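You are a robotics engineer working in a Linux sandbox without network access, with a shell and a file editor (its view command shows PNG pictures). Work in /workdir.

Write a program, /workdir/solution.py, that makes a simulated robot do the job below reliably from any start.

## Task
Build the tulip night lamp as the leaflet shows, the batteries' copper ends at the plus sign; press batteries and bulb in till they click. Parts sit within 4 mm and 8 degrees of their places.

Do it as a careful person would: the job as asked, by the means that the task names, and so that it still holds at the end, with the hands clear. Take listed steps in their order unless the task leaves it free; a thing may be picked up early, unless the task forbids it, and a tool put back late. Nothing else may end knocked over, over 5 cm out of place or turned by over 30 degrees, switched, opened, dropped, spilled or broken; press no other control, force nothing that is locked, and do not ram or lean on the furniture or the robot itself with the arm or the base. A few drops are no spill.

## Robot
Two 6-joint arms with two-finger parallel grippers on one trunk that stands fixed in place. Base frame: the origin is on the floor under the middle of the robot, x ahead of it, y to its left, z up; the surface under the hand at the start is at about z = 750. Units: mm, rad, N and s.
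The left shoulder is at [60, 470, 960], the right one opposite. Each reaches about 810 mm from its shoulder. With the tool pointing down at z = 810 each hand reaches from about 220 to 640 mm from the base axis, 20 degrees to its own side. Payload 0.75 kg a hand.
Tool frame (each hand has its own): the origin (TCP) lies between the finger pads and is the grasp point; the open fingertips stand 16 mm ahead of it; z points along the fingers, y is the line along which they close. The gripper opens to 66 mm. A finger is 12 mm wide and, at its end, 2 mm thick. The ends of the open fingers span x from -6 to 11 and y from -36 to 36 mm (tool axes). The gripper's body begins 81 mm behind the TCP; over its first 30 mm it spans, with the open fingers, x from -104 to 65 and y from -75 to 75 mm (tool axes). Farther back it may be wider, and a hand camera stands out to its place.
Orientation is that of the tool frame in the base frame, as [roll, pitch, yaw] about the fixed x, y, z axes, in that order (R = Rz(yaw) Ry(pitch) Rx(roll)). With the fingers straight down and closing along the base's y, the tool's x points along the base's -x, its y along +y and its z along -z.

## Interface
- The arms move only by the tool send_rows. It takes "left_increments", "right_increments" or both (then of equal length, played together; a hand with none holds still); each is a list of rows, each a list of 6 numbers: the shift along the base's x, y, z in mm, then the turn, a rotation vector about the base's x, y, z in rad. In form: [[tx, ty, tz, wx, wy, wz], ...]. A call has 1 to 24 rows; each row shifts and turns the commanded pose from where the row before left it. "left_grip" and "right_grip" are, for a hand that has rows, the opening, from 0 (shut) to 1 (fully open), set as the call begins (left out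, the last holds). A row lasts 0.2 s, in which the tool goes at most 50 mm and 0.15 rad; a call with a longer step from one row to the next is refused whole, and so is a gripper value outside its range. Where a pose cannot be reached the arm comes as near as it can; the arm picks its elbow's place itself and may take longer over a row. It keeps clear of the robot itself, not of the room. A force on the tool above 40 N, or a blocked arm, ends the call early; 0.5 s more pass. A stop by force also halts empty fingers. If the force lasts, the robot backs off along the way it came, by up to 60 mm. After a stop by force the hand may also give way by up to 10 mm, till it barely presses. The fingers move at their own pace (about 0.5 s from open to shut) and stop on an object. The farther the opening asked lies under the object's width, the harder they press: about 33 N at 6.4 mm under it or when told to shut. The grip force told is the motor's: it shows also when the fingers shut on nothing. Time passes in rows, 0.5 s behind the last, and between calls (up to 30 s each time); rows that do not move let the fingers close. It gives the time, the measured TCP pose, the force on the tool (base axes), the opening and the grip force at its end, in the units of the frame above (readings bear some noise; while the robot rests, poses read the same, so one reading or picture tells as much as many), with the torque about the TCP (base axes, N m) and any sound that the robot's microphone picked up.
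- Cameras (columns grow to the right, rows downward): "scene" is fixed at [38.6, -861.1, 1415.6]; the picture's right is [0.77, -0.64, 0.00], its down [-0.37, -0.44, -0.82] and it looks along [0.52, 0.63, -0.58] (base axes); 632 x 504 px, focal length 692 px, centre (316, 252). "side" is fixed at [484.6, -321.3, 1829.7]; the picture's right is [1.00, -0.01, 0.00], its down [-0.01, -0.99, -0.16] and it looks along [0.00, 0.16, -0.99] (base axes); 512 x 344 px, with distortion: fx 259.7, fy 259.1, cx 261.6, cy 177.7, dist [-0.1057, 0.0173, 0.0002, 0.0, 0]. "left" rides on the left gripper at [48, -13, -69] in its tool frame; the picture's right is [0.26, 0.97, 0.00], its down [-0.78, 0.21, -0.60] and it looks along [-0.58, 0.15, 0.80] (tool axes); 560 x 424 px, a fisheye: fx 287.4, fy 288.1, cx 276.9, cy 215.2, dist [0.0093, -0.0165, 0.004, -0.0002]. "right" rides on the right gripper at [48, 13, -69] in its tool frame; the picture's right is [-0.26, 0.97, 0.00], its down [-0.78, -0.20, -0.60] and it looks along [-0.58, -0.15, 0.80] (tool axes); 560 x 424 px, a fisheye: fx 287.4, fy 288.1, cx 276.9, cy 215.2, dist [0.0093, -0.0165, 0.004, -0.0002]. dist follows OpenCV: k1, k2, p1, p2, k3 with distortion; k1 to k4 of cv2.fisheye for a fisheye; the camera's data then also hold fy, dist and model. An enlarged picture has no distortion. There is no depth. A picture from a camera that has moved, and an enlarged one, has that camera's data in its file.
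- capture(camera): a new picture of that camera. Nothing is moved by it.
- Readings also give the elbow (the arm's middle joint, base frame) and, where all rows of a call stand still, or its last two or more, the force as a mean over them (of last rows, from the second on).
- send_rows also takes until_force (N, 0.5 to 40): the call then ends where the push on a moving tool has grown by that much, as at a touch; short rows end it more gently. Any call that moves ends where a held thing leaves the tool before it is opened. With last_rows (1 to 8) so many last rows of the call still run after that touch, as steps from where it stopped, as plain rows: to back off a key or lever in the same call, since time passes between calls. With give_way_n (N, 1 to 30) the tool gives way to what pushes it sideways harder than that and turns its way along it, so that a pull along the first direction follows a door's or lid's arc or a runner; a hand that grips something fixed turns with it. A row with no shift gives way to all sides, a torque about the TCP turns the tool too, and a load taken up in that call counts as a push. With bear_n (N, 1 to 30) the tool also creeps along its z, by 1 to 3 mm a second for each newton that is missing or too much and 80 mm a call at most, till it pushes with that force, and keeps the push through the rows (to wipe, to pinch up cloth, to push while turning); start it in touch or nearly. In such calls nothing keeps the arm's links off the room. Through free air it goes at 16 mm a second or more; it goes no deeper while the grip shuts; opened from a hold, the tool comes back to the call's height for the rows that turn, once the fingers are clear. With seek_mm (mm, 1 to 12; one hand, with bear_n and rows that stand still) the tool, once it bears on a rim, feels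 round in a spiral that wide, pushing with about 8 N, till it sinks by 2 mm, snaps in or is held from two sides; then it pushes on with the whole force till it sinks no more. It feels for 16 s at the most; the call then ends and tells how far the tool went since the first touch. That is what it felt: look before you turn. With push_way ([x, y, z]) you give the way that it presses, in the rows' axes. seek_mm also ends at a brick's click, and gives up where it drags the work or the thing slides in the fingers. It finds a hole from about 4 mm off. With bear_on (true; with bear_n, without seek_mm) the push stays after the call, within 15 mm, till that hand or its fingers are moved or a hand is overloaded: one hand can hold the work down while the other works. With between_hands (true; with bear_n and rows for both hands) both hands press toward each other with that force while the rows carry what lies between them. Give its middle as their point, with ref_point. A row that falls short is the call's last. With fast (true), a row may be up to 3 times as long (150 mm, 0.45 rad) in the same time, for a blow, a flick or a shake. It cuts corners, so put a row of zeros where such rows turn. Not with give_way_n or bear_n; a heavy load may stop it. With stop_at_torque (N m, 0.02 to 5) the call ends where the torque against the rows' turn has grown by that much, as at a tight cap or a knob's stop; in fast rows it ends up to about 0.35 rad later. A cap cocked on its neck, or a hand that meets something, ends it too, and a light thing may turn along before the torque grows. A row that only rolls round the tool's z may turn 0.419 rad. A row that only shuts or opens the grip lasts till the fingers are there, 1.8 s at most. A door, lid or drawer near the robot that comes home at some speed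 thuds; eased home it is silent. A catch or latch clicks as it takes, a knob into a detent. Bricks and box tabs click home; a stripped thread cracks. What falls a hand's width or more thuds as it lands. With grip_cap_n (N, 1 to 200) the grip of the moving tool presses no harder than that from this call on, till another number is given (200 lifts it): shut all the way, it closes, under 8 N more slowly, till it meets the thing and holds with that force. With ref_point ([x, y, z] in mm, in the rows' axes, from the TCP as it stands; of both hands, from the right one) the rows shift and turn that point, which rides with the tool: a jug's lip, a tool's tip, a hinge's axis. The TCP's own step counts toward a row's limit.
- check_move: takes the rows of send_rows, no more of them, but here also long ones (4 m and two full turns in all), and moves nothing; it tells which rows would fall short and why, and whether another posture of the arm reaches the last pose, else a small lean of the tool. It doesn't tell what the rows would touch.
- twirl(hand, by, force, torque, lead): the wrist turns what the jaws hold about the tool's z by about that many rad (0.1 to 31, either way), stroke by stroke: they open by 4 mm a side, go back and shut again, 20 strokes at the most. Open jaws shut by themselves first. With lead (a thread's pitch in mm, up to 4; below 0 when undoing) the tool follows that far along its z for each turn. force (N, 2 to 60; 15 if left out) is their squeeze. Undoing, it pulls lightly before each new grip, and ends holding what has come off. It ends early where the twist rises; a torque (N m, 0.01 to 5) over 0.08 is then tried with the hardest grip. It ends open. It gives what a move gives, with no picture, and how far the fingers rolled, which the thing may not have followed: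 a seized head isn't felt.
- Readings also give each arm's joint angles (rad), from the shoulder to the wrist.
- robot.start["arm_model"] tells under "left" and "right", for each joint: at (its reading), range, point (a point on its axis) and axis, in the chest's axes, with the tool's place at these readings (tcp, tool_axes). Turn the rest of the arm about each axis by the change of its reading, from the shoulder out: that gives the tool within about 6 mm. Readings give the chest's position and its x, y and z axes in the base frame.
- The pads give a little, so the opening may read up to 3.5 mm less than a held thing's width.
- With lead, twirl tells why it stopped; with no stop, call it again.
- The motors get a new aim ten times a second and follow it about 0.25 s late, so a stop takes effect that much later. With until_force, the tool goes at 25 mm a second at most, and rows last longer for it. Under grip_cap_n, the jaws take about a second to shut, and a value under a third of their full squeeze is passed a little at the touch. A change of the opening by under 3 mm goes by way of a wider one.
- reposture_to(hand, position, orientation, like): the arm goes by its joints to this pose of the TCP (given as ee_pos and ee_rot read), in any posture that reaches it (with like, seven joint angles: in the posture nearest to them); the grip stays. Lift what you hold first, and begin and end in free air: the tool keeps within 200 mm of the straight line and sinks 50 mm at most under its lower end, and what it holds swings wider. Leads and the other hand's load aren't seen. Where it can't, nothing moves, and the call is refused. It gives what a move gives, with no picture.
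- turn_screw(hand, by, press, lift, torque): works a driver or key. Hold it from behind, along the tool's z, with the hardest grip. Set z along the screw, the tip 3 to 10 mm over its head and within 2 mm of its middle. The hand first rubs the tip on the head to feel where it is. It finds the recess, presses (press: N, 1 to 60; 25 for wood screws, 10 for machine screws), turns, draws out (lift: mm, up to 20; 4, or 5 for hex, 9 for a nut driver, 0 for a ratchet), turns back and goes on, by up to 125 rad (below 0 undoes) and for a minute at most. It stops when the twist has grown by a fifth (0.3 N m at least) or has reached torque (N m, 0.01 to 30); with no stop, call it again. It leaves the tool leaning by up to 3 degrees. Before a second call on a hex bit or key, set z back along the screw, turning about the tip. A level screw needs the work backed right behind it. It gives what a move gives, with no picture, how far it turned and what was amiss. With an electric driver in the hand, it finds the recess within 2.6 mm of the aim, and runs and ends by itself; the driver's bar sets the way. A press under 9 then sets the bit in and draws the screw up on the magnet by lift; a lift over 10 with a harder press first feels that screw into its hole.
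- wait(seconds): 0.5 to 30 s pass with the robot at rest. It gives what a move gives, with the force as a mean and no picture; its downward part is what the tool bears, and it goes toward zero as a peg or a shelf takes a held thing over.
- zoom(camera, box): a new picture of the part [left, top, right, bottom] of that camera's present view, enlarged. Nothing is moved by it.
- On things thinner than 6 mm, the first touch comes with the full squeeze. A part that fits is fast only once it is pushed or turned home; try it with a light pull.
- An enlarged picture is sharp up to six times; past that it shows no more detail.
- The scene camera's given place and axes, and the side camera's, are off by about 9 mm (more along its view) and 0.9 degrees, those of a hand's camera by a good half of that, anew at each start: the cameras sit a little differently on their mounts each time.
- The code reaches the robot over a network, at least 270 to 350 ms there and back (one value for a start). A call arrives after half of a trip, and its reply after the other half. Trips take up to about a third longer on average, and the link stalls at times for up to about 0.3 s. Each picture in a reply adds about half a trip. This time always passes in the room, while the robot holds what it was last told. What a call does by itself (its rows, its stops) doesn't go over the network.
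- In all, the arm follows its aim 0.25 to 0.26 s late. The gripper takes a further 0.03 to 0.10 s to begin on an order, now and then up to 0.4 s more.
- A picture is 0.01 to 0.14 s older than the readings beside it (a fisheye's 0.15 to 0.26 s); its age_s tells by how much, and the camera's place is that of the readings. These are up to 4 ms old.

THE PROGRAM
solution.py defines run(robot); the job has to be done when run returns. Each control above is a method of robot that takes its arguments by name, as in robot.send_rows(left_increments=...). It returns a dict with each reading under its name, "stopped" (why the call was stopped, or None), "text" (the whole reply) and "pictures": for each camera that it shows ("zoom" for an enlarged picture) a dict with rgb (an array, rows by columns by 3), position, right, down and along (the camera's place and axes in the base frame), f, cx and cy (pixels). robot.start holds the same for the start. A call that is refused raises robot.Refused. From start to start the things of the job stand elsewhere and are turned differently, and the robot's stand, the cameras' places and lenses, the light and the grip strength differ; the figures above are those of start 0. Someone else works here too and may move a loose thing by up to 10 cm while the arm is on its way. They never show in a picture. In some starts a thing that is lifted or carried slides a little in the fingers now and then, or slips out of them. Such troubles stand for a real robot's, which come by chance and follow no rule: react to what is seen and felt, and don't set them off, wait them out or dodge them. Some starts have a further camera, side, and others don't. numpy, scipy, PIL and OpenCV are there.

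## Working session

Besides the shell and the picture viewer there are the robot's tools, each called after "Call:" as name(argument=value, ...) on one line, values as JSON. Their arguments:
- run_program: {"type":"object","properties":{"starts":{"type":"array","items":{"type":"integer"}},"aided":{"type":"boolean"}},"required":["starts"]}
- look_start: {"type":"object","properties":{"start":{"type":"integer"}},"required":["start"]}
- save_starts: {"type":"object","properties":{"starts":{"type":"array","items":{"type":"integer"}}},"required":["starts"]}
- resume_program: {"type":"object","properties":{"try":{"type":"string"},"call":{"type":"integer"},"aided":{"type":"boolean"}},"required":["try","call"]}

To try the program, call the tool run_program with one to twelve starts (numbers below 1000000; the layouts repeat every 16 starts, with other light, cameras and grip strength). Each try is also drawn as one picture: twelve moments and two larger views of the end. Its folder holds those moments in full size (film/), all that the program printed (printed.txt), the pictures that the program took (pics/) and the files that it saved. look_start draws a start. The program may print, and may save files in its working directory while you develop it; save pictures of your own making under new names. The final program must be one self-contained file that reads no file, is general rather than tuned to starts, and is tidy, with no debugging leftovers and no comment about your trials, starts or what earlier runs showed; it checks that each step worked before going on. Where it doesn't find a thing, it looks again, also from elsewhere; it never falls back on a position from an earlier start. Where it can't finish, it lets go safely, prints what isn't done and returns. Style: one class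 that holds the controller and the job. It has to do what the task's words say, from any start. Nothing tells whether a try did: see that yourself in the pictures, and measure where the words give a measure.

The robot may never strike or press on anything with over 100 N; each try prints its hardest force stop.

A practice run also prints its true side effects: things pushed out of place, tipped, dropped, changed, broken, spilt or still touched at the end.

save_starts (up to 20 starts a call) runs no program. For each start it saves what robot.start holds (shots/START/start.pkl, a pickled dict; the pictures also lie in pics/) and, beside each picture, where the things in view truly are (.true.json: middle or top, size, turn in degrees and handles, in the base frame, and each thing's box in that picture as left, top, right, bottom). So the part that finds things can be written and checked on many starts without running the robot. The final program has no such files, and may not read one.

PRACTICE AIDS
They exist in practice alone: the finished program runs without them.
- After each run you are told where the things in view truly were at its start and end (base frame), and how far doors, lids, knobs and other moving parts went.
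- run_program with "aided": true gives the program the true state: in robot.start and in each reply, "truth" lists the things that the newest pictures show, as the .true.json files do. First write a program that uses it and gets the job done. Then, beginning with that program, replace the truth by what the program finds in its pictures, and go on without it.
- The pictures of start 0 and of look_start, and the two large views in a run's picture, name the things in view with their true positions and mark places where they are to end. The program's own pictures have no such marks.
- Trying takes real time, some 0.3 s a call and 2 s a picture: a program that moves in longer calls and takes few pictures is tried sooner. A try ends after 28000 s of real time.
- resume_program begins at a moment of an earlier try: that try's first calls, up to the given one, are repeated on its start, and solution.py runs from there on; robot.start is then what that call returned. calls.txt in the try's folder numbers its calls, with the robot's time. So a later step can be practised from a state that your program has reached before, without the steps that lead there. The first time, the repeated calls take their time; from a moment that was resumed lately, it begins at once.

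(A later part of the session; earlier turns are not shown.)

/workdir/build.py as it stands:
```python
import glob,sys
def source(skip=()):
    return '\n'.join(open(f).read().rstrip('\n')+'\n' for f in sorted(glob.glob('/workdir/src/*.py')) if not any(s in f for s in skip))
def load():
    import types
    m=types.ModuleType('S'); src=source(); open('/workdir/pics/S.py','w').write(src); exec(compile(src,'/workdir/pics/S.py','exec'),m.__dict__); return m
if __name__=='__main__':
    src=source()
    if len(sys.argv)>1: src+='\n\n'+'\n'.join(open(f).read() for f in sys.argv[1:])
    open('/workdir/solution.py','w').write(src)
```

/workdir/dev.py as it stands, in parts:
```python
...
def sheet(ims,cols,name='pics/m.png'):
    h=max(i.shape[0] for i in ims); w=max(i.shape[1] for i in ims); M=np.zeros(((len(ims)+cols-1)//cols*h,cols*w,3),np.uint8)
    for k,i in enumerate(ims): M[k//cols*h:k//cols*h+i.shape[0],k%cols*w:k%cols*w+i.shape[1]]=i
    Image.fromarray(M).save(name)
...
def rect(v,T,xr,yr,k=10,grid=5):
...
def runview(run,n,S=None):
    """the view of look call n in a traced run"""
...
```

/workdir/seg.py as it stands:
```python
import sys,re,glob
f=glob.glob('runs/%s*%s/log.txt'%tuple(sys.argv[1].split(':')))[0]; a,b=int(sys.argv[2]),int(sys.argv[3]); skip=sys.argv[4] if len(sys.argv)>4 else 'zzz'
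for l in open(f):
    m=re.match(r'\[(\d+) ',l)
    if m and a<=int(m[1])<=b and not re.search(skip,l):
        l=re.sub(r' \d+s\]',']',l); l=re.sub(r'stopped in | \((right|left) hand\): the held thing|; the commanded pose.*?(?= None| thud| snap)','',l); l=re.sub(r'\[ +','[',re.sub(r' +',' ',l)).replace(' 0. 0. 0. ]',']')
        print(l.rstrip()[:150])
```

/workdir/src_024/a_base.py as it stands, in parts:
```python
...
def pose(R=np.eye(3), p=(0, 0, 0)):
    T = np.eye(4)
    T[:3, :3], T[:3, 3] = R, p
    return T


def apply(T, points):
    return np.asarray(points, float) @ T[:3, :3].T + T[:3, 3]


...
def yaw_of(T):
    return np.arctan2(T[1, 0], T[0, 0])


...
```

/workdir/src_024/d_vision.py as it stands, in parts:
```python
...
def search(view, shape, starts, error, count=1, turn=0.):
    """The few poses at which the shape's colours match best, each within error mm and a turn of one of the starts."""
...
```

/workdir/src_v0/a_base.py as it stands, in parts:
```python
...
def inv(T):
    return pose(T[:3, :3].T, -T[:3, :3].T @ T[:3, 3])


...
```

```bash
cd /workdir && python3 r2.py 025 | sed 's/#done.*//' | cut -c1-420; python3 seg.py 025:64 85 165 'fit cal' | cut -c1-130
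```

```text
64 BATT@85 |l-75/5* P- |l75/5* P s5/1 |r-75/1 P- |r75/2 P- |r-75/3 P BATT@194 |r75/1 P DECK@234 |r12/0 P BULB@262 |r55/0 P TULI@296 |r40/4 P TULI@338 |r40/0 P TULI@379 |r33/0 P chk(N 1 0) ! P s4/4 DOME@456 |r32/0 P RING@502 |r15/4 ! P LOST X |r30/4 ! LOST P- Exception: dev abort
65 BATT@69 |l90/5* P |r-75/1 P BATT@136 |l90/9* P |r-75/1 P DECK@207 |r12/0 P BULB@236 |l75/4 P TULI@270 |l48/4 P TULI@312 |r40/1 P TULI@353 |r33/1 P DOME@396 |r32/0 P slid RING@436 |r-0/7* P |r30/3 P 
66 BATT@86 |l90/4* P s3/8 |r-75/2 slid P BATT@147 |l90/4* P slid s4/4 |r-75/1 P DECK@208 |r12/0 P BULB@234 |r90/3 P TULI@264 |r48/4 P chk(T 2 4) TULI@309 |r33/0 P TULI@354 |r25/0 P DOME@438 |r22/0 ! LOST P- |r12/0 P RING@488 |r-15/4 ! P 
67 BATT@65 |l-90/9* P s3/1 |r-75/4 P BATT@130 |r90/0 P chk(T 3 1) DECK@162 |r-0/0 P BULB@190 |l90/8* P |l65/3 P TULI@259 |r40/1 P TULI@307 |r25/0 P TULI@346 |r15/0 P DOME@388 |r22/0 P RING@424 |r30/2 P s4/2 
69 BATT@73 |l-90/5* slid P |r-75/1 P BATT@143 |r-90/0 P DECK@173 |r12/0 P BULB@202 |l90/8* P |r90/3 P TULI@267 |r40/1 P TULI@309 |r25/0 P TULI@353 |r15/1 P DOME@392 |r22/0 P RING@431 |r-0/0 P s4/3 
70 BATT@87 |l120/8* P s5/1 |r-90/0 P BATT@154 |r-45/16* P s3/1 |r-90/1 P DECK@210 |r12/0 P BULB@239 |r-75/7* P |r55/0 P TULI@302 |r40/0 P TULI@345 |r25/0 P TULI@390 |r25/0 P DOME@430 |r32/0 P RING@470 |r-15/1 P 
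72 BATT@87 |l-75/19* P |r-60/4 P slid BATT@158 |r90/0 P DECK@188 |r12/0 P BULB@215 |r110/29* P- |r110/29* P slid |r65/1 P TULI@287 |r48/6 P chk(N 0 0) TULI@336 |r33/0 P s4/2 TULI@376 |r25/0 P s3/1 chk(N 0 0) DOME@417 |r22/0 P RING@460 |r30/3 ! ! P 
73 BATT@72 |l-90/6* P s6/1 |r-75/1 P BATT@137 |r75/2 P DECK@172 |r12/0 P BULB@199 |r90/4 P TULI@236 |l48/3 P chk(T 1 4) TULI@287 |r33/0 P- |r40/0 P chk(N 1 0) TULI@349 |r15/0 P DOME@393 |r22/0 P RING@430 |r-0/0 ! ! P 
74 BATT@74 |l-135/24* P s4/1 |r90/9 P BATT@157 |r90/1 P DECK@189 |r12/0 P ! LOST X |r12/0 P BULB@234 |r55/0 slid P TULI@264 |r40/0 P chk(N 0 0) TULI@309 |r33/0 P slid chk(N 0 0) TULI@362 |r25/0 P DOME@403 |r32/0 P RING@447 |l15/8* P s3/2 |r15/2 ! P slid s15/25 ! LOST X |r30/5 ! P slid 
75 RuntimeError: the board was no
77 BATT@75 |l-90/4* P |r-90/0 P BATT@140 |r-90/0 P DECK@169 |r-0/0 P BULB@197 |l65/2 P TULI@229 |l57/6 P TULI@272 |r40/2 P TULI@320 |r25/0 P chk(N 0 0) DOME@361 |r22/0 P RING@403 |r15/0 P s15/10 s25/1 s4/1 
78 BATT@67 |l90/5* P s5/0 |r-75/1 P BATT@129 |r-75/1 P chk(T 3 2) DECK@158 |r12/0 P BULB@187 |r55/0 P TULI@218 |l40/3 P TULI@265 |l40/1 P TULI@306 |r40/0 P slid DOME@350 |r32/0 P RING@396 |l30/12* ! P slid |r30/2 ! ! LOST P- |r30/4 P s4/2 
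[85] fit find foot 0.97 moved [-0.6 0.2 0.2 0. -0.1 0.1] vs [-4. 0.9 0.7]
[85] right [0.3 0. -0.2 -0.9 0.6 0.7 4.1 2. -4.8 -0.4 -0.1 -0.1 -2. 0.1 0.4]
[85] left [0.3 0.4 -0.4 0.3 3. 1.3 -2.5 -1.5 -5.7 0.3 0.1 0.2 2. -0.1 1.4]
[85] things stand[0. 0. 0.] foot[570. -198. 750.] board[429. 30. 750.] leaflet[670. -120. 750.] tulip[462. 109. 758.] tulip[470. 3
[85] cpu 76.62132642
[85] === install battery
[88] fit find battery 0.85 moved [2.7 -2.9 4.3 -0.4 -1.4 -0.1] vs [-4.7 0.4 2.7]
[90] fit track battery 0.92 moved [0.7 0.3 -1.8 -1.1 -0.4 -0.3] vs [-4. 0.7 1. ]
[90] plan battery [371.3 168.8 758. ] left cost 5.0 via [386.7 0. 765. ] lean -75 gap 26
[91] mv r [-92.1 -530.2 212.8 -17.2 22.1 -125.2] -> [345.5 -378.9 1092.4] F [4.7 2.3 1.9] gap 65.2 g0.1
[92] mv r [-92.1 -530.2 212.8 -17.2 22.1 -125.2] -> [293.5 -428.4 1093.1] F [4.5 1. 2.4] gap 65.2 g0.0
[93] mv l [90.4 -261.2 -291. 1.9 -14.1 -15.2] -> [378. 174.9 792.8] F [0.4 -1.9 3.6] gap 26.2 g0.0
[94] fit track battery 0.00 moved [0.1 0.1 0.5 -0.3 0.3 0.2] vs [-54.9 -79.2 1.5]
[94] picked False
[96] fit find battery 0.00 moved [-17.8 10.5 13.2 -0. -0. 0. ] vs [-72.8 -68.8 14.2]
[98] fit detect battery 0.81 moved [-12.3 -8.3 -3.6 -0.5 -0.3 -117.6] vs [-6. 3.6 -0.6]
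[100] fit find battery 0.82 moved [-0.2 -2. 2.5 -0.4 0.5 -0.2] vs [-6.2 1.6 1.9]
[102] fit track battery 0.93 moved [0.3 0.7 -1.6 0.5 -0.3 0.1] vs [-5.9 2.3 0.3]
[102] plan battery [420.8 249.7 757.3] left cost 5.2 via [386.7 0. 765. ] lean 75 gap 26
[103] mv l [-18.8 -26.6 -44.3 -3.1 -12.1 -230.6] -> [425.4 264. 830.5] F [-5.1 2.8 1.2] gap 25.8 g0.1
[104] mv l [-18.8 -26.6 -44.3 -3.1 -12.1 -230.6] -> [425.6 246. 825.4] F [1.1 -2.6 1.3] gap 25.8 g0.0
[105] mv l [-18.8 -26.6 -44.3 -3.1 -12.1 -230.6] -> [423.8 247.4 796.8] F [0.2 -0.5 2.8] gap 25.8 g0.0
[106] fit track battery 0.91 moved [0.7 -0.4 -0.6 0.2 0.1 -0. ] vs [-5.2 1.9 -0.3]
[107] mv l [-5.4 -5.8 -5.7 -7.1 -4. -1.3] -> [418.2 240.4 791.5] F [1.2 -1.8 2.2] gap 25.8 g0.1
[108] mv l [0.7 2.9 -6.] -> [419.3 243.8 786.1] F [1. -1.9 2. ] gap 25.8 g0.1
[109] mv l [-0.2 0.6 -9.2] -> [418.5 245.2 776.9] F [-0.5 -0.9 2.4] gap 25.8 g0.1
[110] mv l [0.6 -0.8 -9.2] -> [418. 246.1 766.9] F [-2. 1.6 3.2] gap 25.8 g0.0
[111] mv l [0. 0. 0. 0. 0. 0.] -> [418.5 245.9 766.8] F [-4.1 1.9 4.3] gap 12.8 g32.8
[112] mv l [5.7 -5.6 59.4 -1.3 -1.3 0.1] -> [418.1 245.6 805.8] F [-0.1 0.6 -4.5] gap 12.8 g33.5
[113] fit held battery 0.90 moved [0.5 0.1 -0.1 -0.4 0.2 -0.7] vs [-5.3 1.4 -0.5]
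[113] picked True
[114] mv l [-42.2 -242.1 -19.2 -0.6 -0.2 -62.4] -> [382.5 -8.7 890.6] F [0.3 -1.4 2.3] gap 12.8 g32.7
[115] mv l [-42.2 -242.1 -19.2 -0.6 -0.2 -62.4] -> [384.2 -2.3 804.1] F [0.5 -2.6 2.8] gap 12.8 g33.3
[116] fit held battery 0.88 moved [-0.4 -0.2 -0.7 0. 0.3 0.5] vs [-5.3 0.1 -0.1]
[117] mv l [-3.8 1.1 -4.5 0.6 -3.9 0.1] -> [381.4 0.2 796.5] F [-0.8 -0.5 2.6] gap 12.8 g33.2
[118] mv l [0.6 0.1 -5.8] -> [381.2 0.9 789.3] F [-2.1 2.7 1.2] gap 12.8 g32.6
[119] mv l [0.9 -0.5 -5.1] -> [380.6 1.9 782.4] F [-3.6 7.2 1.7] gap 12.8 g33.0
[120] mv l [1. -1. -4.2] -> [381.6 0.7 780.5] F [-6.1 8.6 6.3] gap 12.8 g32.8
[121] mv l [0.5 -0.2 -3.2] -> [382.4 0.1 780.2] F [-5.9 8.9 5.9] gap 12.8 g33.0
[122] mv l [-0.3 0.3 -3.1] -> [383.7 -1.5 780.3] F [-1.7 1.1 7. ] gap 12.8 g33.0
[122] sunk 4.35
[123] mv l [0.2 -1. 6.6 -0.4 -0.2 -0.1] -> [383.9 -1.6 780.4] F [-3.6 5.9 3.4] gap 12.8 g32.6
[124] fit held battery 0.85 moved [-0. 0.1 0. 0. 1.4 -0.1] vs [-4.8 -0. -0.5]
[124] seated True 5.22 1.12 False
[125] mv l [0. 0. 0. 0. 0. 0.] -> [384.2 -1.7 779.7] F [1.6 -3.5 1.1] gap 26.7 g0.2
[126] mv l [2.8 -7.1 61.2 -2. -0.8 0. ] -> [383.8 -1.2 813.1] F [-0.1 0.9 -3.5] gap 26.7 g0.0
[126] placed True
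[128] fit find battery 0.93 moved [-0.8 -4. -4.2 2.1 1.2 4.1] vs [-4.6 -0. 0.3]
[131] fit track battery 0.86 moved [-0.3 1.8 0.5 0.2 -1.3 1.2] vs [-4.9 1.8 0.8]
[131] plan battery [387.4 -4.3 765.8] right cost 1.0 final lean -75 gap 26
[132] mv l [-92.7 432.9 238.9 -12.4 15.6 -7.8] -> [286.3 420.9 1086. ] F [5.7 -1.3 2.5] gap 65.7 g0.1
[133] mv r [100. 424.2 -298.9 3.1 -12.7 6.7] -> [388. -6.3 794. ] F [1.1 1.8 1.1] gap 25.4 g0.1
[134] fit track battery 0.87 moved [0.9 -0.8 1. -0. -0.1 -0.1] vs [-4. 1. 1.7]
[135] mv r [2.3 0.5 8.3 0.9 0.7 -0.8] -> [391.4 -6.3 804.3] F [1.2 1. 1.8] gap 25.4 g0.1
[136] mv r [-2.5 0.8 -7.] -> [389.5 -6.4 796.9] F [1.8 1.6 3.3] gap 25.4 g0.1
[137] mv r [-1.7 1.2 -3.9] -> [387.7 -6. 792. ] F [-0.7 -1.3 1.8] gap 25.4 g0.0
[138] mv r [0.2 0.9 -6.5] -> [387.1 -5.6 785.2] F [-0.3 -1.3 2. ] gap 25.4 g0.1
[139] mv r [0.8 0.5 -6.3] -> [386.9 -5.6 780.5] F [-4.4 -7.6 6.4] gap 25.5 g0.1
[140] mv r [0.4 0.4 -1.5] -> [386.8 -5.3 777.5] F [-5.3 -6.7 4.7] gap 25.5 g0.0
[141] mv r [0. 0. 0. 0. 0. 0.] -> [387.3 -4. 777.7] F [-3. -4.3 3.8] gap 18.3 g33.5
[142] mv r [0. 0. 0. 0. 0. 0.] -> [387.2 -4. 777.8] F [-1.8 -3.5 -0.2] gap 26.2 g0.0
[143] mv r [3. 7.1 62.2 2. -0.8 0. ] -> [387.9 -2.1 812.7] F [0.4 -0.9 -4. ] gap 26.2 g0.1
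[143] picked False
[145] fit find battery 0.81 moved [1.6 -2.3 -0.8 0. -0.3 0.7] vs [-3.4 0.7 0.9]
[148] fit track battery 0.87 moved [-0.2 -0.1 0.1 -0.9 -0.2 0.1] vs [-3.6 0.6 1. ]
[148] plan battery [389.7 -7.5 766. ] right cost 2.8 final lean 75 gap 26
[149] mv r [-1.5 0.9 -46.6 -18.2 -19.8 44.7] -> [389.7 -8.8 800.6] F [1.2 1.6 2.6] gap 26.0 g0.0
[150] fit track battery 0.93 moved [0.1 0. -0.4 -4.1 -0.5 0. ] vs [-3.5 0.6 0.5]
[151] mv r [-2.8 0.9 -0.6 -3.5 -1.9 -0.7] -> [385.8 -8.7 798.7] F [1.3 1.7 1.4] gap 26.0 g0.0
[152] mv r [-1.6 1.4 -8.1] -> [384.4 -8.2 792. ] F [1.2 1.9 2.7] gap 26.0 g0.1
[153] mv r [-0.1 0.9 -7.8] -> [383.4 -8.6 782.6] F [-2.7 -2.6 1.6] gap 26.0 g0.0
[154] mv r [0.9 1.4 -6.1] -> [383.1 -8.5 780.1] F [-3.9 -8.8 6.5] gap 25.3 g0.1
[155] mv r [0.9 0.9 -3.6] -> [384.4 -4.8 776.7] F [-4.4 -7.1 5.5] gap 26.0 g0.0
[156] mv r [0. 0. 0. 0. 0. 0.] -> [384.4 -3.6 776.7] F [-3. -4.9 6.2] gap 18.5 g33.4
[157] mv r [0. 0. 0. 0. 0. 0.] -> [384.8 -3.7 776.9] F [-0.8 -0.5 0.2] gap 25.3 g0.0
[158] mv r [2.8 7.1 62.1 2. -0.8 0. ] -> [383.7 -3.7 808.3] F [1.2 1.2 -1.8] gap 25.3 g0.1
[158] picked False
[160] fit find battery 0.87 moved [2.7 -1.4 1. -0.2 1.9 1.8] vs [-3.8 0.1 1.5]
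[162] fit track battery 0.80 moved [-0.1 0.1 -0.1 -0.7 -1.9 -1.3] vs [-3.9 0.2 1.4]
[162] plan battery [392.4 -8.8 766.4] right cost 3.4 final lean -75 gap 26
[163] mv r [12.9 -8.1 -21.2 24.2 12.6 -5.3] -> [395.1 -11.4 806.7] F [0.9 1.1 1. ] gap 25.8 g0.1
[164] fit track battery 0.87 moved [0. 0.1 -0.3 -1.7 -0.2 -0.1] vs [-3.8 0.4 1.2]
[165] mv r [-1.9 0.3 -10.8] -> [393. -12. 797.5] F [1. 2.1 2.6] gap 25.8 g0.0
```

```bash
cd /workdir && cat dev.py | head -60; cat v1.py; cat mont.py; ls runs/025_start64/f1[2-6]*
```

```text
import build, pickle, numpy as np, cv2, time, sys
from PIL import Image
S=build.load(); globals().update({k:v for k,v in S.__dict__.items() if not k.startswith('__')})
np.set_printoptions(precision=2,suppress=True,linewidth=200,legacy='1.25')
def mkview(p,mask=None,T=None):
    m=np.zeros(p['rgb'].shape[:2],np.float32) if mask is None else mask.astype(np.float32)
    return Record(lens=lens_of(p),T=camera_of(p) if T is None else T,tone=cv2.GaussianBlur(p['rgb'].astype(np.float32),(0,0),.6),mask=m,rgb=p['rgb'])
def draw(v,edges,T=None,k=1,crop=None):
    im=cv2.resize((255*(np.clip(v.tone,0,255)/255)**.8).astype(np.uint8),None,fx=k,fy=k,interpolation=cv2.INTER_CUBIC)
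    if edges is None: return im
    uv=pixels_of(v,apply(T,edges.points))
    for p,g in zip(uv,edges.good): cv2.circle(im,tuple(int(round(x)) for x in (p+.5)*k-.5),1,(0,255,255) if g else (255,0,0),-1)
    if crop:
        c=((uv.min(0)+uv.max(0))/2*k); r=max(np.ptp(uv,axis=0).max()*k*.6,30)
        im=cv2.warpAffine(im,np.array([[crop/2/r,0,crop/2-c[0]*crop/2/r],[0,crop/2/r,crop/2-c[1]*crop/2/r]]),(crop,crop),flags=cv2.INTER_AREA)
    return im
def sheet(ims,cols,name='pics/m.png'):
    h=max(i.shape[0] for i in ims); w=max(i.shape[1] for i in ims); M=np.zeros(((len(ims)+cols-1)//cols*h,cols*w,3),np.uint8)
    for k,i in enumerate(ims): M[k//cols*h:k//cols*h+i.shape[0],k%cols*w:k%cols*w+i.shape[1]]=i
    Image.fromarray(M).save(name)
def tune(make,par,free,cases,spreads,rounds=3,reaches=(3,2,2),minshare=.6):
    """cases: list of [views,T]; refines parameters of make(**par)"""
    from scipy.spatial import cKDTree
    for it in range(rounds):
        shape=make(**par); alts=[make(**{**par,k:par[k]+.02}) for k in free]; H=np.eye(len(free))*.5; b=np.zeros(len(free)); sh=[]
        for c in cases:
            f=fit(c[0],shape,c[1],reaches,spreads); c[1]=f.T; sh.append(f.share)
            Hc=np.zeros((6+len(free),)*2); bc=np.zeros(6+len(free)); Hc[:6,:6]=np.diag(1/np.array(spreads,float)**2)
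            for v,e,s in zip(c[0],f.edges,f.shares):
                if e is None or s<minshare: continue
                r,J=misfit(v,e,f.T); eye=apply(inv(f.T),v.T[:3,3]); cols=[]
                for a in alts:
                    P=outline(a,eye)[0]; d,i=cKDTree(P).query(e.points); cols.append(((P[i]-e.points)*J[:,:3]).sum(1)/.02*(d<.1))
                J=np.c_[J,np.array(cols).T]; w=np.minimum(3*e.worth,1)/(1+r**2)**2; Hc+=J.T@(J*w[:,None]); bc+=J.T@(w*r)
            g=Hc[6:,:6]@np.linalg.inv(Hc[:6,:6]); H+=Hc[6:,6:]-g@Hc[:6,6:]; b+=bc[6:]-g@bc[:6]
        x=np.linalg.solve(H,b)
        for k,d in zip(free,x): par[k]=round(par[k]+float(np.clip(d,-1,1)),2)
        print('share %.2f'%np.mean(sh),{k:par[k] for k in free})
    return par

import json,glob
def loadpic(f):
    p=json.load(open(f[:-4]+'.json')); p['rgb']=np.array(Image.open(f).convert('RGB')); return p
class Fake:
    def __init__(s,start): s.start=start
def builder(start):
    return LampBuilder(Fake(pickle.load(open(f'shots/{start}/start.pkl','rb'))))
def review(b,hand,p):
    arm=b.arms[hand]; arm.q=inverse(hand,camera_of(p)@inv(arm.mount))
    class R:
        def zoom(s,**k): return dict(pictures=dict(zoom=p))
        def capture(s,**k): return dict(pictures={hand:p})
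    b.robot=R(); return b.look(hand) if 'model' in p else b.look(hand,np.zeros(3),10)
def show(v,shape,T,k=1,crop=None,others=()):
    f=fit([v],shape,T,FINEST,[1e-3]*3+[1e-5]*3,others=others); return draw(v,f.edges[0],T,k,crop)
def rect(v,T,xr,yr,k=10,grid=5):
    xs=np.arange(xr[0],xr[1],1/k); ys=np.arange(yr[1],yr[0],-1/k)
    uv=pixels_of(v,apply(T,np.stack(np.broadcast_arrays(xs[None],ys[:,None],0.),-1))).astype(np.float32)
    im=(255*(np.clip(cv2.remap(v.tone,uv[...,0],uv[...,1],cv2.INTER_CUBIC),0,255)/255.)**.8).astype(np.uint8)
    for x in range(int(np.ceil(xr[0]/grid))*grid,int(xr[1]),grid):
from dev import *
run=sys.argv[1]; ims=[]
for n in map(int,sys.argv[2:]):
    im=cv2.resize(runview(run,n).rgb,(400,400)); cv2.putText(im,str(n),(4,14),0,.5,(255,255,0)); ims.append(im)
sheet(ims,4)
import sys
from PIL import Image, ImageDraw
out=sys.argv[1]; cols=int(sys.argv[2]); sc=float(sys.argv[3]); fs=sys.argv[4:]
ims=[Image.open(f).convert('RGB') for f in fs]
w=int(max(i.width for i in ims)*sc); h=int(max(i.height for i in ims)*sc)
rows=(len(ims)+cols-1)//cols
M=Image.new('RGB',(w*cols,h*rows))
for k,(i,f) in enumerate(zip(ims,fs)):
    i=i.resize((int(i.width*sc),int(i.height*sc)),Image.LANCZOS)
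    ImageDraw.Draw(i).text((3,3),f.split('/')[-1][:-4],fill=(255,255,0))
    M.paste(i,((k%cols)*w,(k//cols)*h))
M.save(out)
runs/025_start64/f124_055_held_battery.jpg
runs/025_start64/f128_056_find_battery.jpg
runs/025_start64/f131_057_track_battery.jpg
runs/025_start64/f134_058_track_battery.jpg
runs/025_start64/f145_059_find_battery.jpg
runs/025_start64/f148_060_track_battery.jpg
runs/025_start64/f150_061_track_battery.jpg
runs/025_start64/f160_062_find_battery.jpg
runs/025_start64/f162_063_track_battery.jpg
runs/025_start64/f164_064_track_battery.jpg
```

```bash
cd /workdir && sed -n 60,90p dev.py; OMP_NUM_THREADS=1 python3 v1.py 025_start64 116 128 131 145 148 150 160 162
```

```text
    for x in range(int(np.ceil(xr[0]/grid))*grid,int(xr[1]),grid):
        for y in range(int(np.ceil(yr[0]/grid))*grid,int(yr[1]),grid):
            cv2.drawMarker(im,(int(round((x-xr[0])*k)),int(round((yr[1]-y)*k))),(0,255,255) if x%(2*grid)==0 and y%(2*grid)==0 else (0,100,255),cv2.MARKER_CROSS,5,1)
        if x%(2*grid)==0: cv2.putText(im,str(x),(int((x-xr[0])*k)-6,10),0,0.4,(255,255,0))
    for y in range(int(np.ceil(yr[0]/2/grid))*2*grid,int(yr[1]),2*grid): cv2.putText(im,str(y),(0,int((yr[1]-y)*k)+3),0,0.4,(255,255,0))
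    return im
def side(v,T):
    a=T[:3,2]; n=v.T[:3,3]-T[:3,3]; n=unit(n-a*(n@a)); return pose(np.stack([np.cross(a,n),a,n],1),T[:3,3])
def drawfit(r,i,size=400):
    v,e=r.scaled[i],r.edges[i]
    return draw(v,e,shifted(r.T,r.slips[i]),max(1,int(900/v.tone.shape[0])),size) if e is not None else np.zeros((size,size,3),np.uint8)
def tune(make,par,free,cases,spreads,rounds=3,error=1.5,play=.7):
    from scipy.spatial import cKDTree
    for it in range(rounds):
        shape=make(**par); alts=[make(**{**par,k:par[k]+.02}) for k in free]; n=len(free); H=np.eye(n)*2.; b=np.zeros(n); sh=[]
        for c in cases:
            f=fit(c[0],shape,c[1],error,spreads,play=play); c[1]=f.T; sh+=f.shares; m=len(c[0])
            Hc=np.zeros((n+6+3*m,)*2); bc=np.zeros(n+6+3*m); Hc[n:n+6,n:n+6]=np.diag(1/np.array(spreads,float)**2); Hc[n+6:,n+6:]=np.eye(3*m)/play**2*10
            for i,(v,e) in enumerate(zip(f.scaled,f.edges)):
                if e is None or f.shares[i]<.3: continue
                T=shifted(f.T,f.slips[i]); r,J=misfit(v,e,T); eye=apply(inv(T),v.T[:3,3]); A=np.zeros((len(r),n+6+3*m))
                for j,a in enumerate(alts):
                    P=outline(a,eye)[0]; d,k=cKDTree(P).query(e.points); A[:,j]=((P[k]-e.points)*J[:,:3]).sum(1)/.02*(d<.1)
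                A[:,n:n+6]=J; A[:,n+6+3*i:n+9+3*i]=J[:,:3]; bc[n+6+3*i:n+9+3*i]-=f.T[:3,:3].T@f.slips[i]/play**2*10
                w=np.minimum(3*e.worth,1)/(1+(r/2.5)**2)**2; Hc+=A.T@(A*w[:,None]); bc+=A.T@(w*r)
            g=Hc[:n,n:]@np.linalg.inv(Hc[n:,n:]); H+=Hc[:n,:n]-g@Hc[n:,:n]; b+=bc[:n]-g@bc[n:]
        for k,d in zip(free,np.linalg.solve(H,b)): par[k]=round(par[k]+float(np.clip(d,-1,1)),2)
    print(np.round(sh,2),{k:par[k] for k in free})
    return par

def runview(run,n,S=None):
```

View /workdir/pics/m.png

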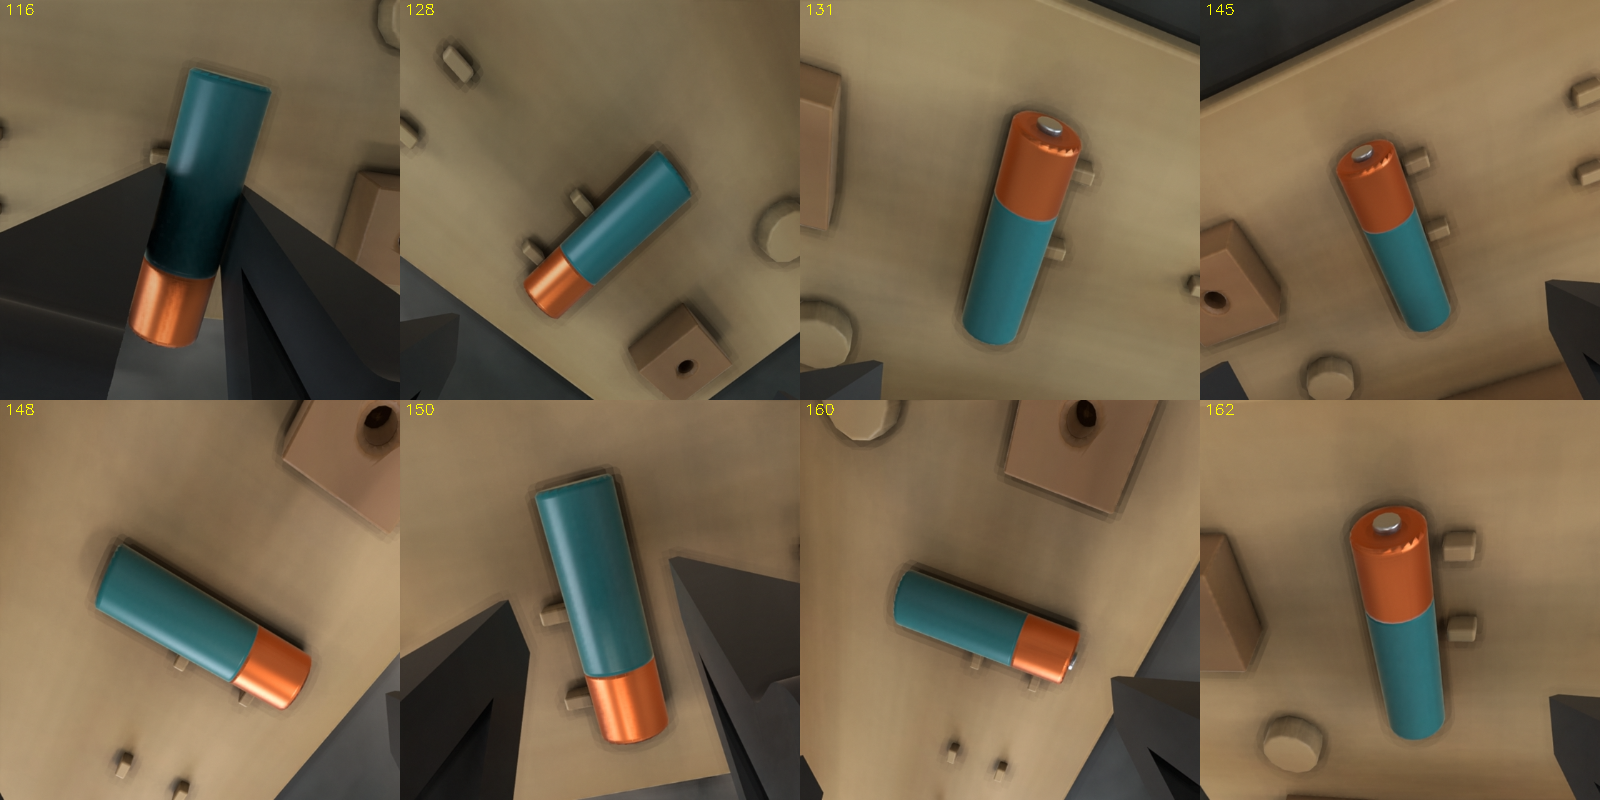

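```bash
cd /workdir && sed -n 90,110p dev.py; cat > pg.py <<'E'
from dev import *
ims=[]
for run,n in (('025_start64',128),('025_start64',145),('025_start64',162)):
    V=[v for v in pickle.load(open(f'runs/{run}/views.pkl','rb')) if v['n']==n][0]
    B=[T for k,T in V['things'] if k=='board'][0]; v=runview(run,n)
    print(B[:3,3],np.degrees(yaw_of(B)),[(t['centre'],t['yaw']) for t in V['truth'] if 'tulip board' in t['name']])
    ims.append(rect(v,B@pose(p=Z*14),(-40,110),(-90,20),4,10))
sheet(ims,2)
E
OMP_NUM_THREADS=1 python3 pg.py
```

```text
def runview(run,n,S=None):
    """the view of look call n in a traced run"""
    V=pickle.load(open(f'runs/{run}/views.pkl','rb')); i=[k for k,v in enumerate(V) if v['n']==n][0]; r=V[i]
    f=[f for f in sorted(glob.glob(f'runs/{run}/pics/*.png')) if '/000_' not in f][i-len(V)]; p=loadpic(f); p0=loadpic(sorted(glob.glob(f'runs/*_start{run.split("start")[1]}/pics/000_{r["hand"]}.png'))[-1])
    v=Record(lens=lens_of(p),T=r['T'],tints={},tone=cv2.GaussianBlur(p['rgb']*colour_gains(p0['rgb']),(0,0),.6),rec=r,arm=sys.intern(r['hand']),q=r['q'],rgb=p['rgb'],whole='model' in p)
    tool=forward(SHOULDERS[r['hand']]+r['error'][12:],r['q']+r['error'][:6]); v.tool=tool
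    m=finger_mask(lens_of(p0),inv(tool)@v.T,r['gap'],p0['rgb'].shape[:2])
    if not v.whole:
        grid=np.stack(np.meshgrid(np.arange(560),np.arange(560)),-1); m=sample(m,project(lens_of(p0),rays_of(v,grid)@v.T[:3,:3]))
    v.mask=m; return v
[428.94  30.39 750.  ] -84.28780847993896 [([433.0, 33.0, 764.0], -85.0)]
[428.94  30.39 750.  ] -84.28780847993896 [([434.0, 31.0, 764.0], -85.0)]
[428.94  30.39 750.  ] -84.28780847993896 [([436.0, 31.0, 764.0], -85.0)]
```

View /workdir/pics/m.png

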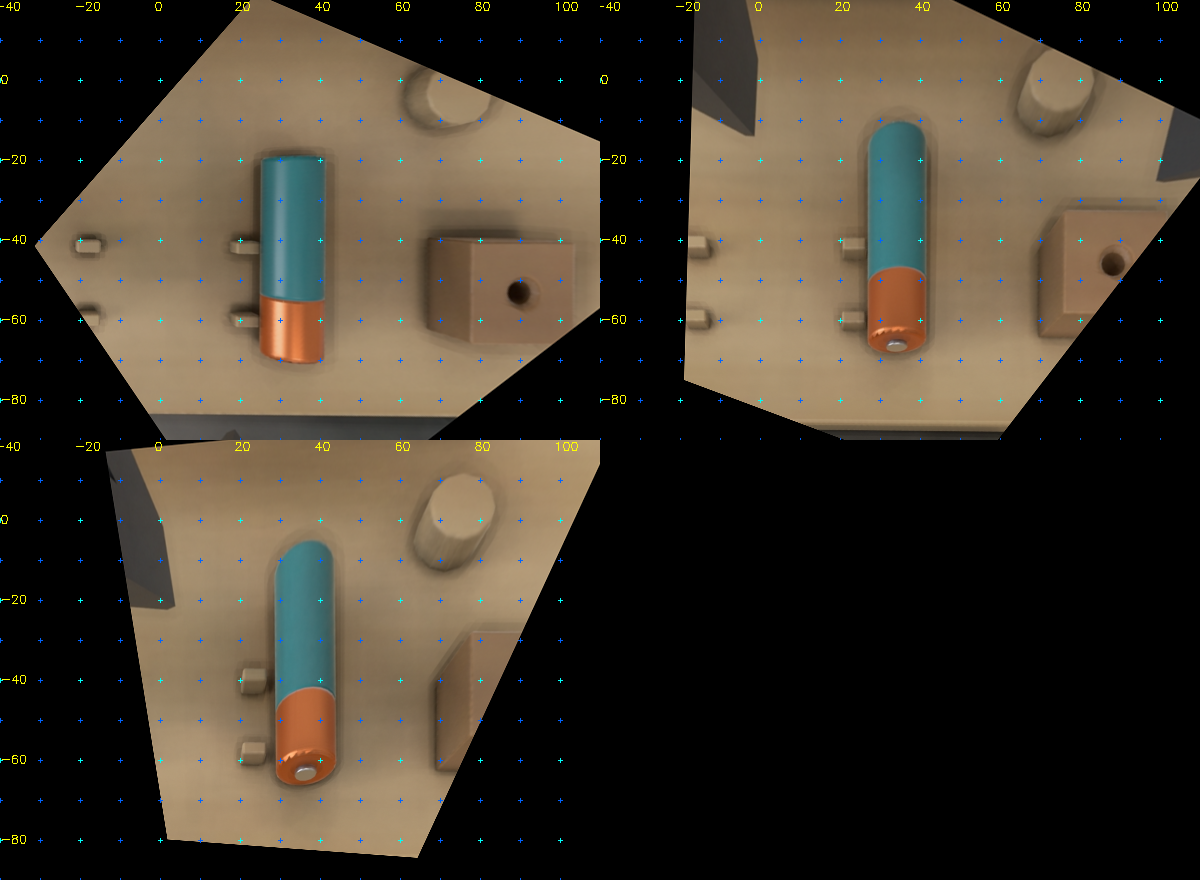

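```bash
cd /workdir && cat > vb.py <<'E'
from dev import *
import re
for f in sorted(glob.glob('runs/02[345]*/log.txt')):
    try: V=pickle.load(open(f.replace('log.txt','views.pkl'),'rb'))
    except: continue
    B=[T for k,T in V[-1]['things'] if k=='board']
    if not B: continue
    for l in open(f):
        m=re.search(r'plan (\w+) .*cost (\S+) via \[(.*)\]',l)
        if m:
            p=np.array(m[3].split(),float); q=apply(inv(B[0]),p)
            if abs(q[0])<125 and abs(q[1])<90: print(f.split('/')[1],int(f.split('start')[1].split('/')[0])%16,m[1],m[2],q.round())
E
OMP_NUM_THREADS=1 python3 vb.py; cat scene.py
```

```text
023_start32 0 battery 5.1 [ 26. -44.  15.]
023_start34 2 battery 4.4 [  8. -36.  15.]
023_start34 2 battery 4.6 [  8. -36.  15.]
023_start36 4 battery 10.3 [  8. -24.  15.]
023_start37 5 bulb 8.0 [-8. 10. 13.]
023_start38 6 battery 11.9 [-76. -18.  15.]
023_start40 8 battery 16.1 [  9. -17.  15.]
023_start40 8 battery 16.1 [  9. -17.  15.]
023_start40 8 battery 16.1 [  9. -17.  15.]
023_start42 10 battery 26.2 [ -7. -15.  15.]
023_start47 15 battery 15.2 [15. -8. 15.]
023_start47 15 battery 17.9 [15. -9. 15.]
023_start47 15 battery 12.1 [15. -9. 15.]
024_start51 3 bulb 8.6 [ 10. -45.  18.]
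024_start52 4 bulb 10.3 [  2. -33.  14.]
024_start53 5 bulb 8.0 [ 17. -37.  12.]
024_start59 11 ring 22.5 [-38. -14.   5.]
025_start64 0 battery 5.0 [ 28. -46.  13.]
025_start64 0 battery 5.2 [ 28. -46.  13.]
025_start66 2 battery 4.3 [ 13. -35.  18.]
025_start66 2 battery 4.6 [ 13. -35.  18.]
025_start67 3 battery 9.9 [-43. -11.  19.]
025_start67 3 bulb 8.9 [-78.  -1.  18.]
025_start67 3 ring 0.2 [  9. -36.  12.]
025_start67 3 ring 0.2 [  9. -36.  12.]
025_start69 5 battery 5.7 [ 18. -15.  17.]
025_start69 5 bulb 8.0 [ 15. -36.  15.]
025_start72 8 battery 19.0 [ 11. -12.  20.]
025_start73 9 battery 6.1 [ 32. -30.  15.]
025_start74 10 battery 24.1 [ -5. -14.  19.]
025_start74 10 ring 8.3 [-10. -14.  12.]
025_start74 10 ring 2.2 [-7. -9. 12.]
from dev import *
KIND={'wooden lamp foot':'foot','green moss deck':'deck','pink chenille tulip':'tulip','clear dome':'dome','pink bow ring':'ring','teal battery':'battery','plug-in bulb':'bulb','tulip board':'board'}
def truths(s):
    T={}
    for f in glob.glob(f'shots/{s}/pics/*.true.json'):
        for t in json.load(open(f))['things']: T[t['name'],tuple(t['centre'])]=t
    return list(T.values())
def scene(s):
    b=builder(s); b.things=b.things[:1]; b.floor=762
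    for t in truths(s):
        k=KIND.get(t['name'],'leaflet' if 'leaflet' in t['name'] else None); c=np.array(t['centre']); R=rot(Z*np.radians(t['yaw']))
        if k is None: continue
        if k=='leaflet': T=pose(rot(Z*np.radians(t['yaw']+90)),(*c[:2],750))@pose(p=X*-121.5)
        elif k=='battery': T=pose(frame(R@X,Z),c)
        elif k=='bulb': R=frame(R@[0,-1,.09],Z); T=pose(R,c-R@Z*23)
        elif k=='ring': T=pose(R,np.r_[(c+R@Y*5)[:2],t['foot_top_z'][0]+1])
        else: T=pose(R,np.r_[c[:2],t['foot_top_z'][0]])
        b.things.append(new_thing(k,T))
    b.foot=b.of_kind('foot')[0]; b.lamp=[b.foot]; b.board=b.of_kind('board')[0]
    if not b.of_kind('leaflet'): b.things.append(new_thing('leaflet',pose(p=(max(600,b.foot.T[0,3]+65),-80,750))))
    return b
def lean_of(h): return np.degrees(np.arctan2(-h.T[2,0],-h.T[2,2]))
if __name__=='__main__':
  for s in map(int,sys.argv[1:]):
    b=scene(s); o=f'{s}:'; t0=time.time()
    def go(k,anchor,seat):
        global o
        if not [t for t in b.of_kind(k) if all(t is not p for p in b.lamp)]: o+=' (no %s)'%k; return new_thing(k,anchor.T@seat)
        t=b.loose(k); g=anchor.T@seat; p=b.choose(t,g)
        o+=f' {k[:3]} '+('%s%.1f/%.0f'%(p.arm.name[0],p.cost,lean_of(p.hold)) if p.cost<np.inf else 'inf')+('' if p.final else '*')
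        if p.cost>9 and p.cost<np.inf:
            tool=(t.T@p.grasp)[None]; bl=arm_balls(p.arm.shoulder,tool,gripper(p.arm.name,round(p.gap)))[0]
            o+='(g%.0f s%.1f'%(p.gap,strain(p.arm.shoulder,tool)[0])+''.join(' %s %.1f r%.0f'%(x.kind,(r:=room(bl,[x],0)-.2*bl[:,3]).min(),bl[r.argmin(),3]) for x in b.besides(t) if (room(bl,[x],0)-.2*bl[:,3]).min()<1)+')'
        t.T=g; b.lamp.append(t); return t
    for y in (-21,21): go('battery',b.foot,pose(frame(X,Z),(0,y,19.2)))
    d=go('deck',b.foot,pose(p=Z*30)); go('bulb',d,pose(p=Z*10))
    for h in sorted(DECK_HOLES, key=lambda hole: -np.linalg.norm(apply(d.T, hole) - SHOULDERS['right'])): go('tulip',d,pose(p=h+Z*4))
    d=go('dome',b.foot,pose(p=Z*34)); go('ring',d,pose(p=Z*143)); print(o,'%.0fs'%(time.time()-t0),flush=True)
```

```bash
cd /workdir && for f in runs/0*/log.txt; do grep -B1 "\] lost" $f | grep -v "^--" | paste - - | grep -E "gap 0\.[0-9]" | sed -E "s|^|$(echo $f | cut -d/ -f2) |; s/mv . \[[^]]*\] ->//; s/F \[[^]]*\]//; s/ +/ /g"; done | cut -c1-170; ls runs | cut -c1-3 | uniq -c | tr '\n' ' '
```

```text
023_start37 [513 1169s] [ 468.7 -210.2 994. ] gap 0.1	[513 1169s] lost ring [ 483.2 -223. 927.7]
023_start38 [603 1322s] [ 414.7 -141.5 815.9] gap 0.1	[603 1322s] lost ring [ 415.4 -148.6 750.1]
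023_start45 [463 1045s] [ 442.9 -125.3 993.1] gap 0.2	[463 1045s] lost ring [ 439.4 -127. 928.3]
023_start45 [505 1147s] [440.6 -9.8 815.9] gap 0.0	[505 1147s] lost ring [447.7 -13.7 750.1]
023_start45 [524 1194s] [438.1 -6. 808.6] gap 0.3	[524 1194s] lost ring [444.2 -7.6 750.2]
023_start45 [573 1333s] [245.3 -23.8 819.8] gap 0.0	[573 1333s] lost ring [243.2 -49. 750.3]
023_start46 [84 216s] [391.3 329.7 813.2] gap 0.2	[84 216s] lost battery [390.1 325.4 761.9]
023_start46 [454 1004s] [314.7 -38.2 811.7] gap 0.0	[454 1004s] lost ring [316.4 -39.5 750.1]
023_start47 [285 703s] [ 406.5 -364.9 828.5] gap 0.1	[285 703s] lost deck [ 406. -364.9 750.8]
024_start50 [148 451s] [ 450.7 -524.1 961.3] gap 0.5 g0.0	[148 451s] lost ring [ 443.6 -524.9 901.1]
024_start53 [125 330s] [ 290.1 -287.8 812.3] gap 0.0 g25.4	[125 330s] lost ring [ 288.2 -290.9 750.1]
024_start53 [162 434s] [ 452.3 -572.8 969.6] gap 0.2 g0.1	[162 434s] lost ring [ 463.2 -571.9 898.6]
024_start54 [139 346s] [ 409.2 -519.7 960.9] gap 0.2 g6.6	[139 346s] lost ring [ 389. -519.3 900.3]
024_start59 [329 786s] [310.5 0.4 819.8] gap 0.0 g8.0	[329 786s] lost ring [308.6 0.4 750.9]
024_start60 [131 344s] [ 288.6 -592.9 951.8] gap 0.0 g5.2	[131 344s] lost ring [ 282. -592.9 750.3]
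025_start66 [449 1032s] [ 444.1 -522.5 961.8] gap 0.0 g24.1	[449 1032s] lost dome [ 441.4 -520.8 751.1]
025_start74 [201 466s] [ 489.9 -352.8 839.1] gap 0.1 g25.1	[201 466s] lost deck [ 489.2 -352.6 752.4]
      1 002       1 003       3 004       2 005       1 006       1 007       1 008       1 009       1 010       1 011       1 012       1 013       3 014       6 015       1 016       1 017       1 018       1 019       1 020      12 021       3 022      12 023      12 024      12 025 
```

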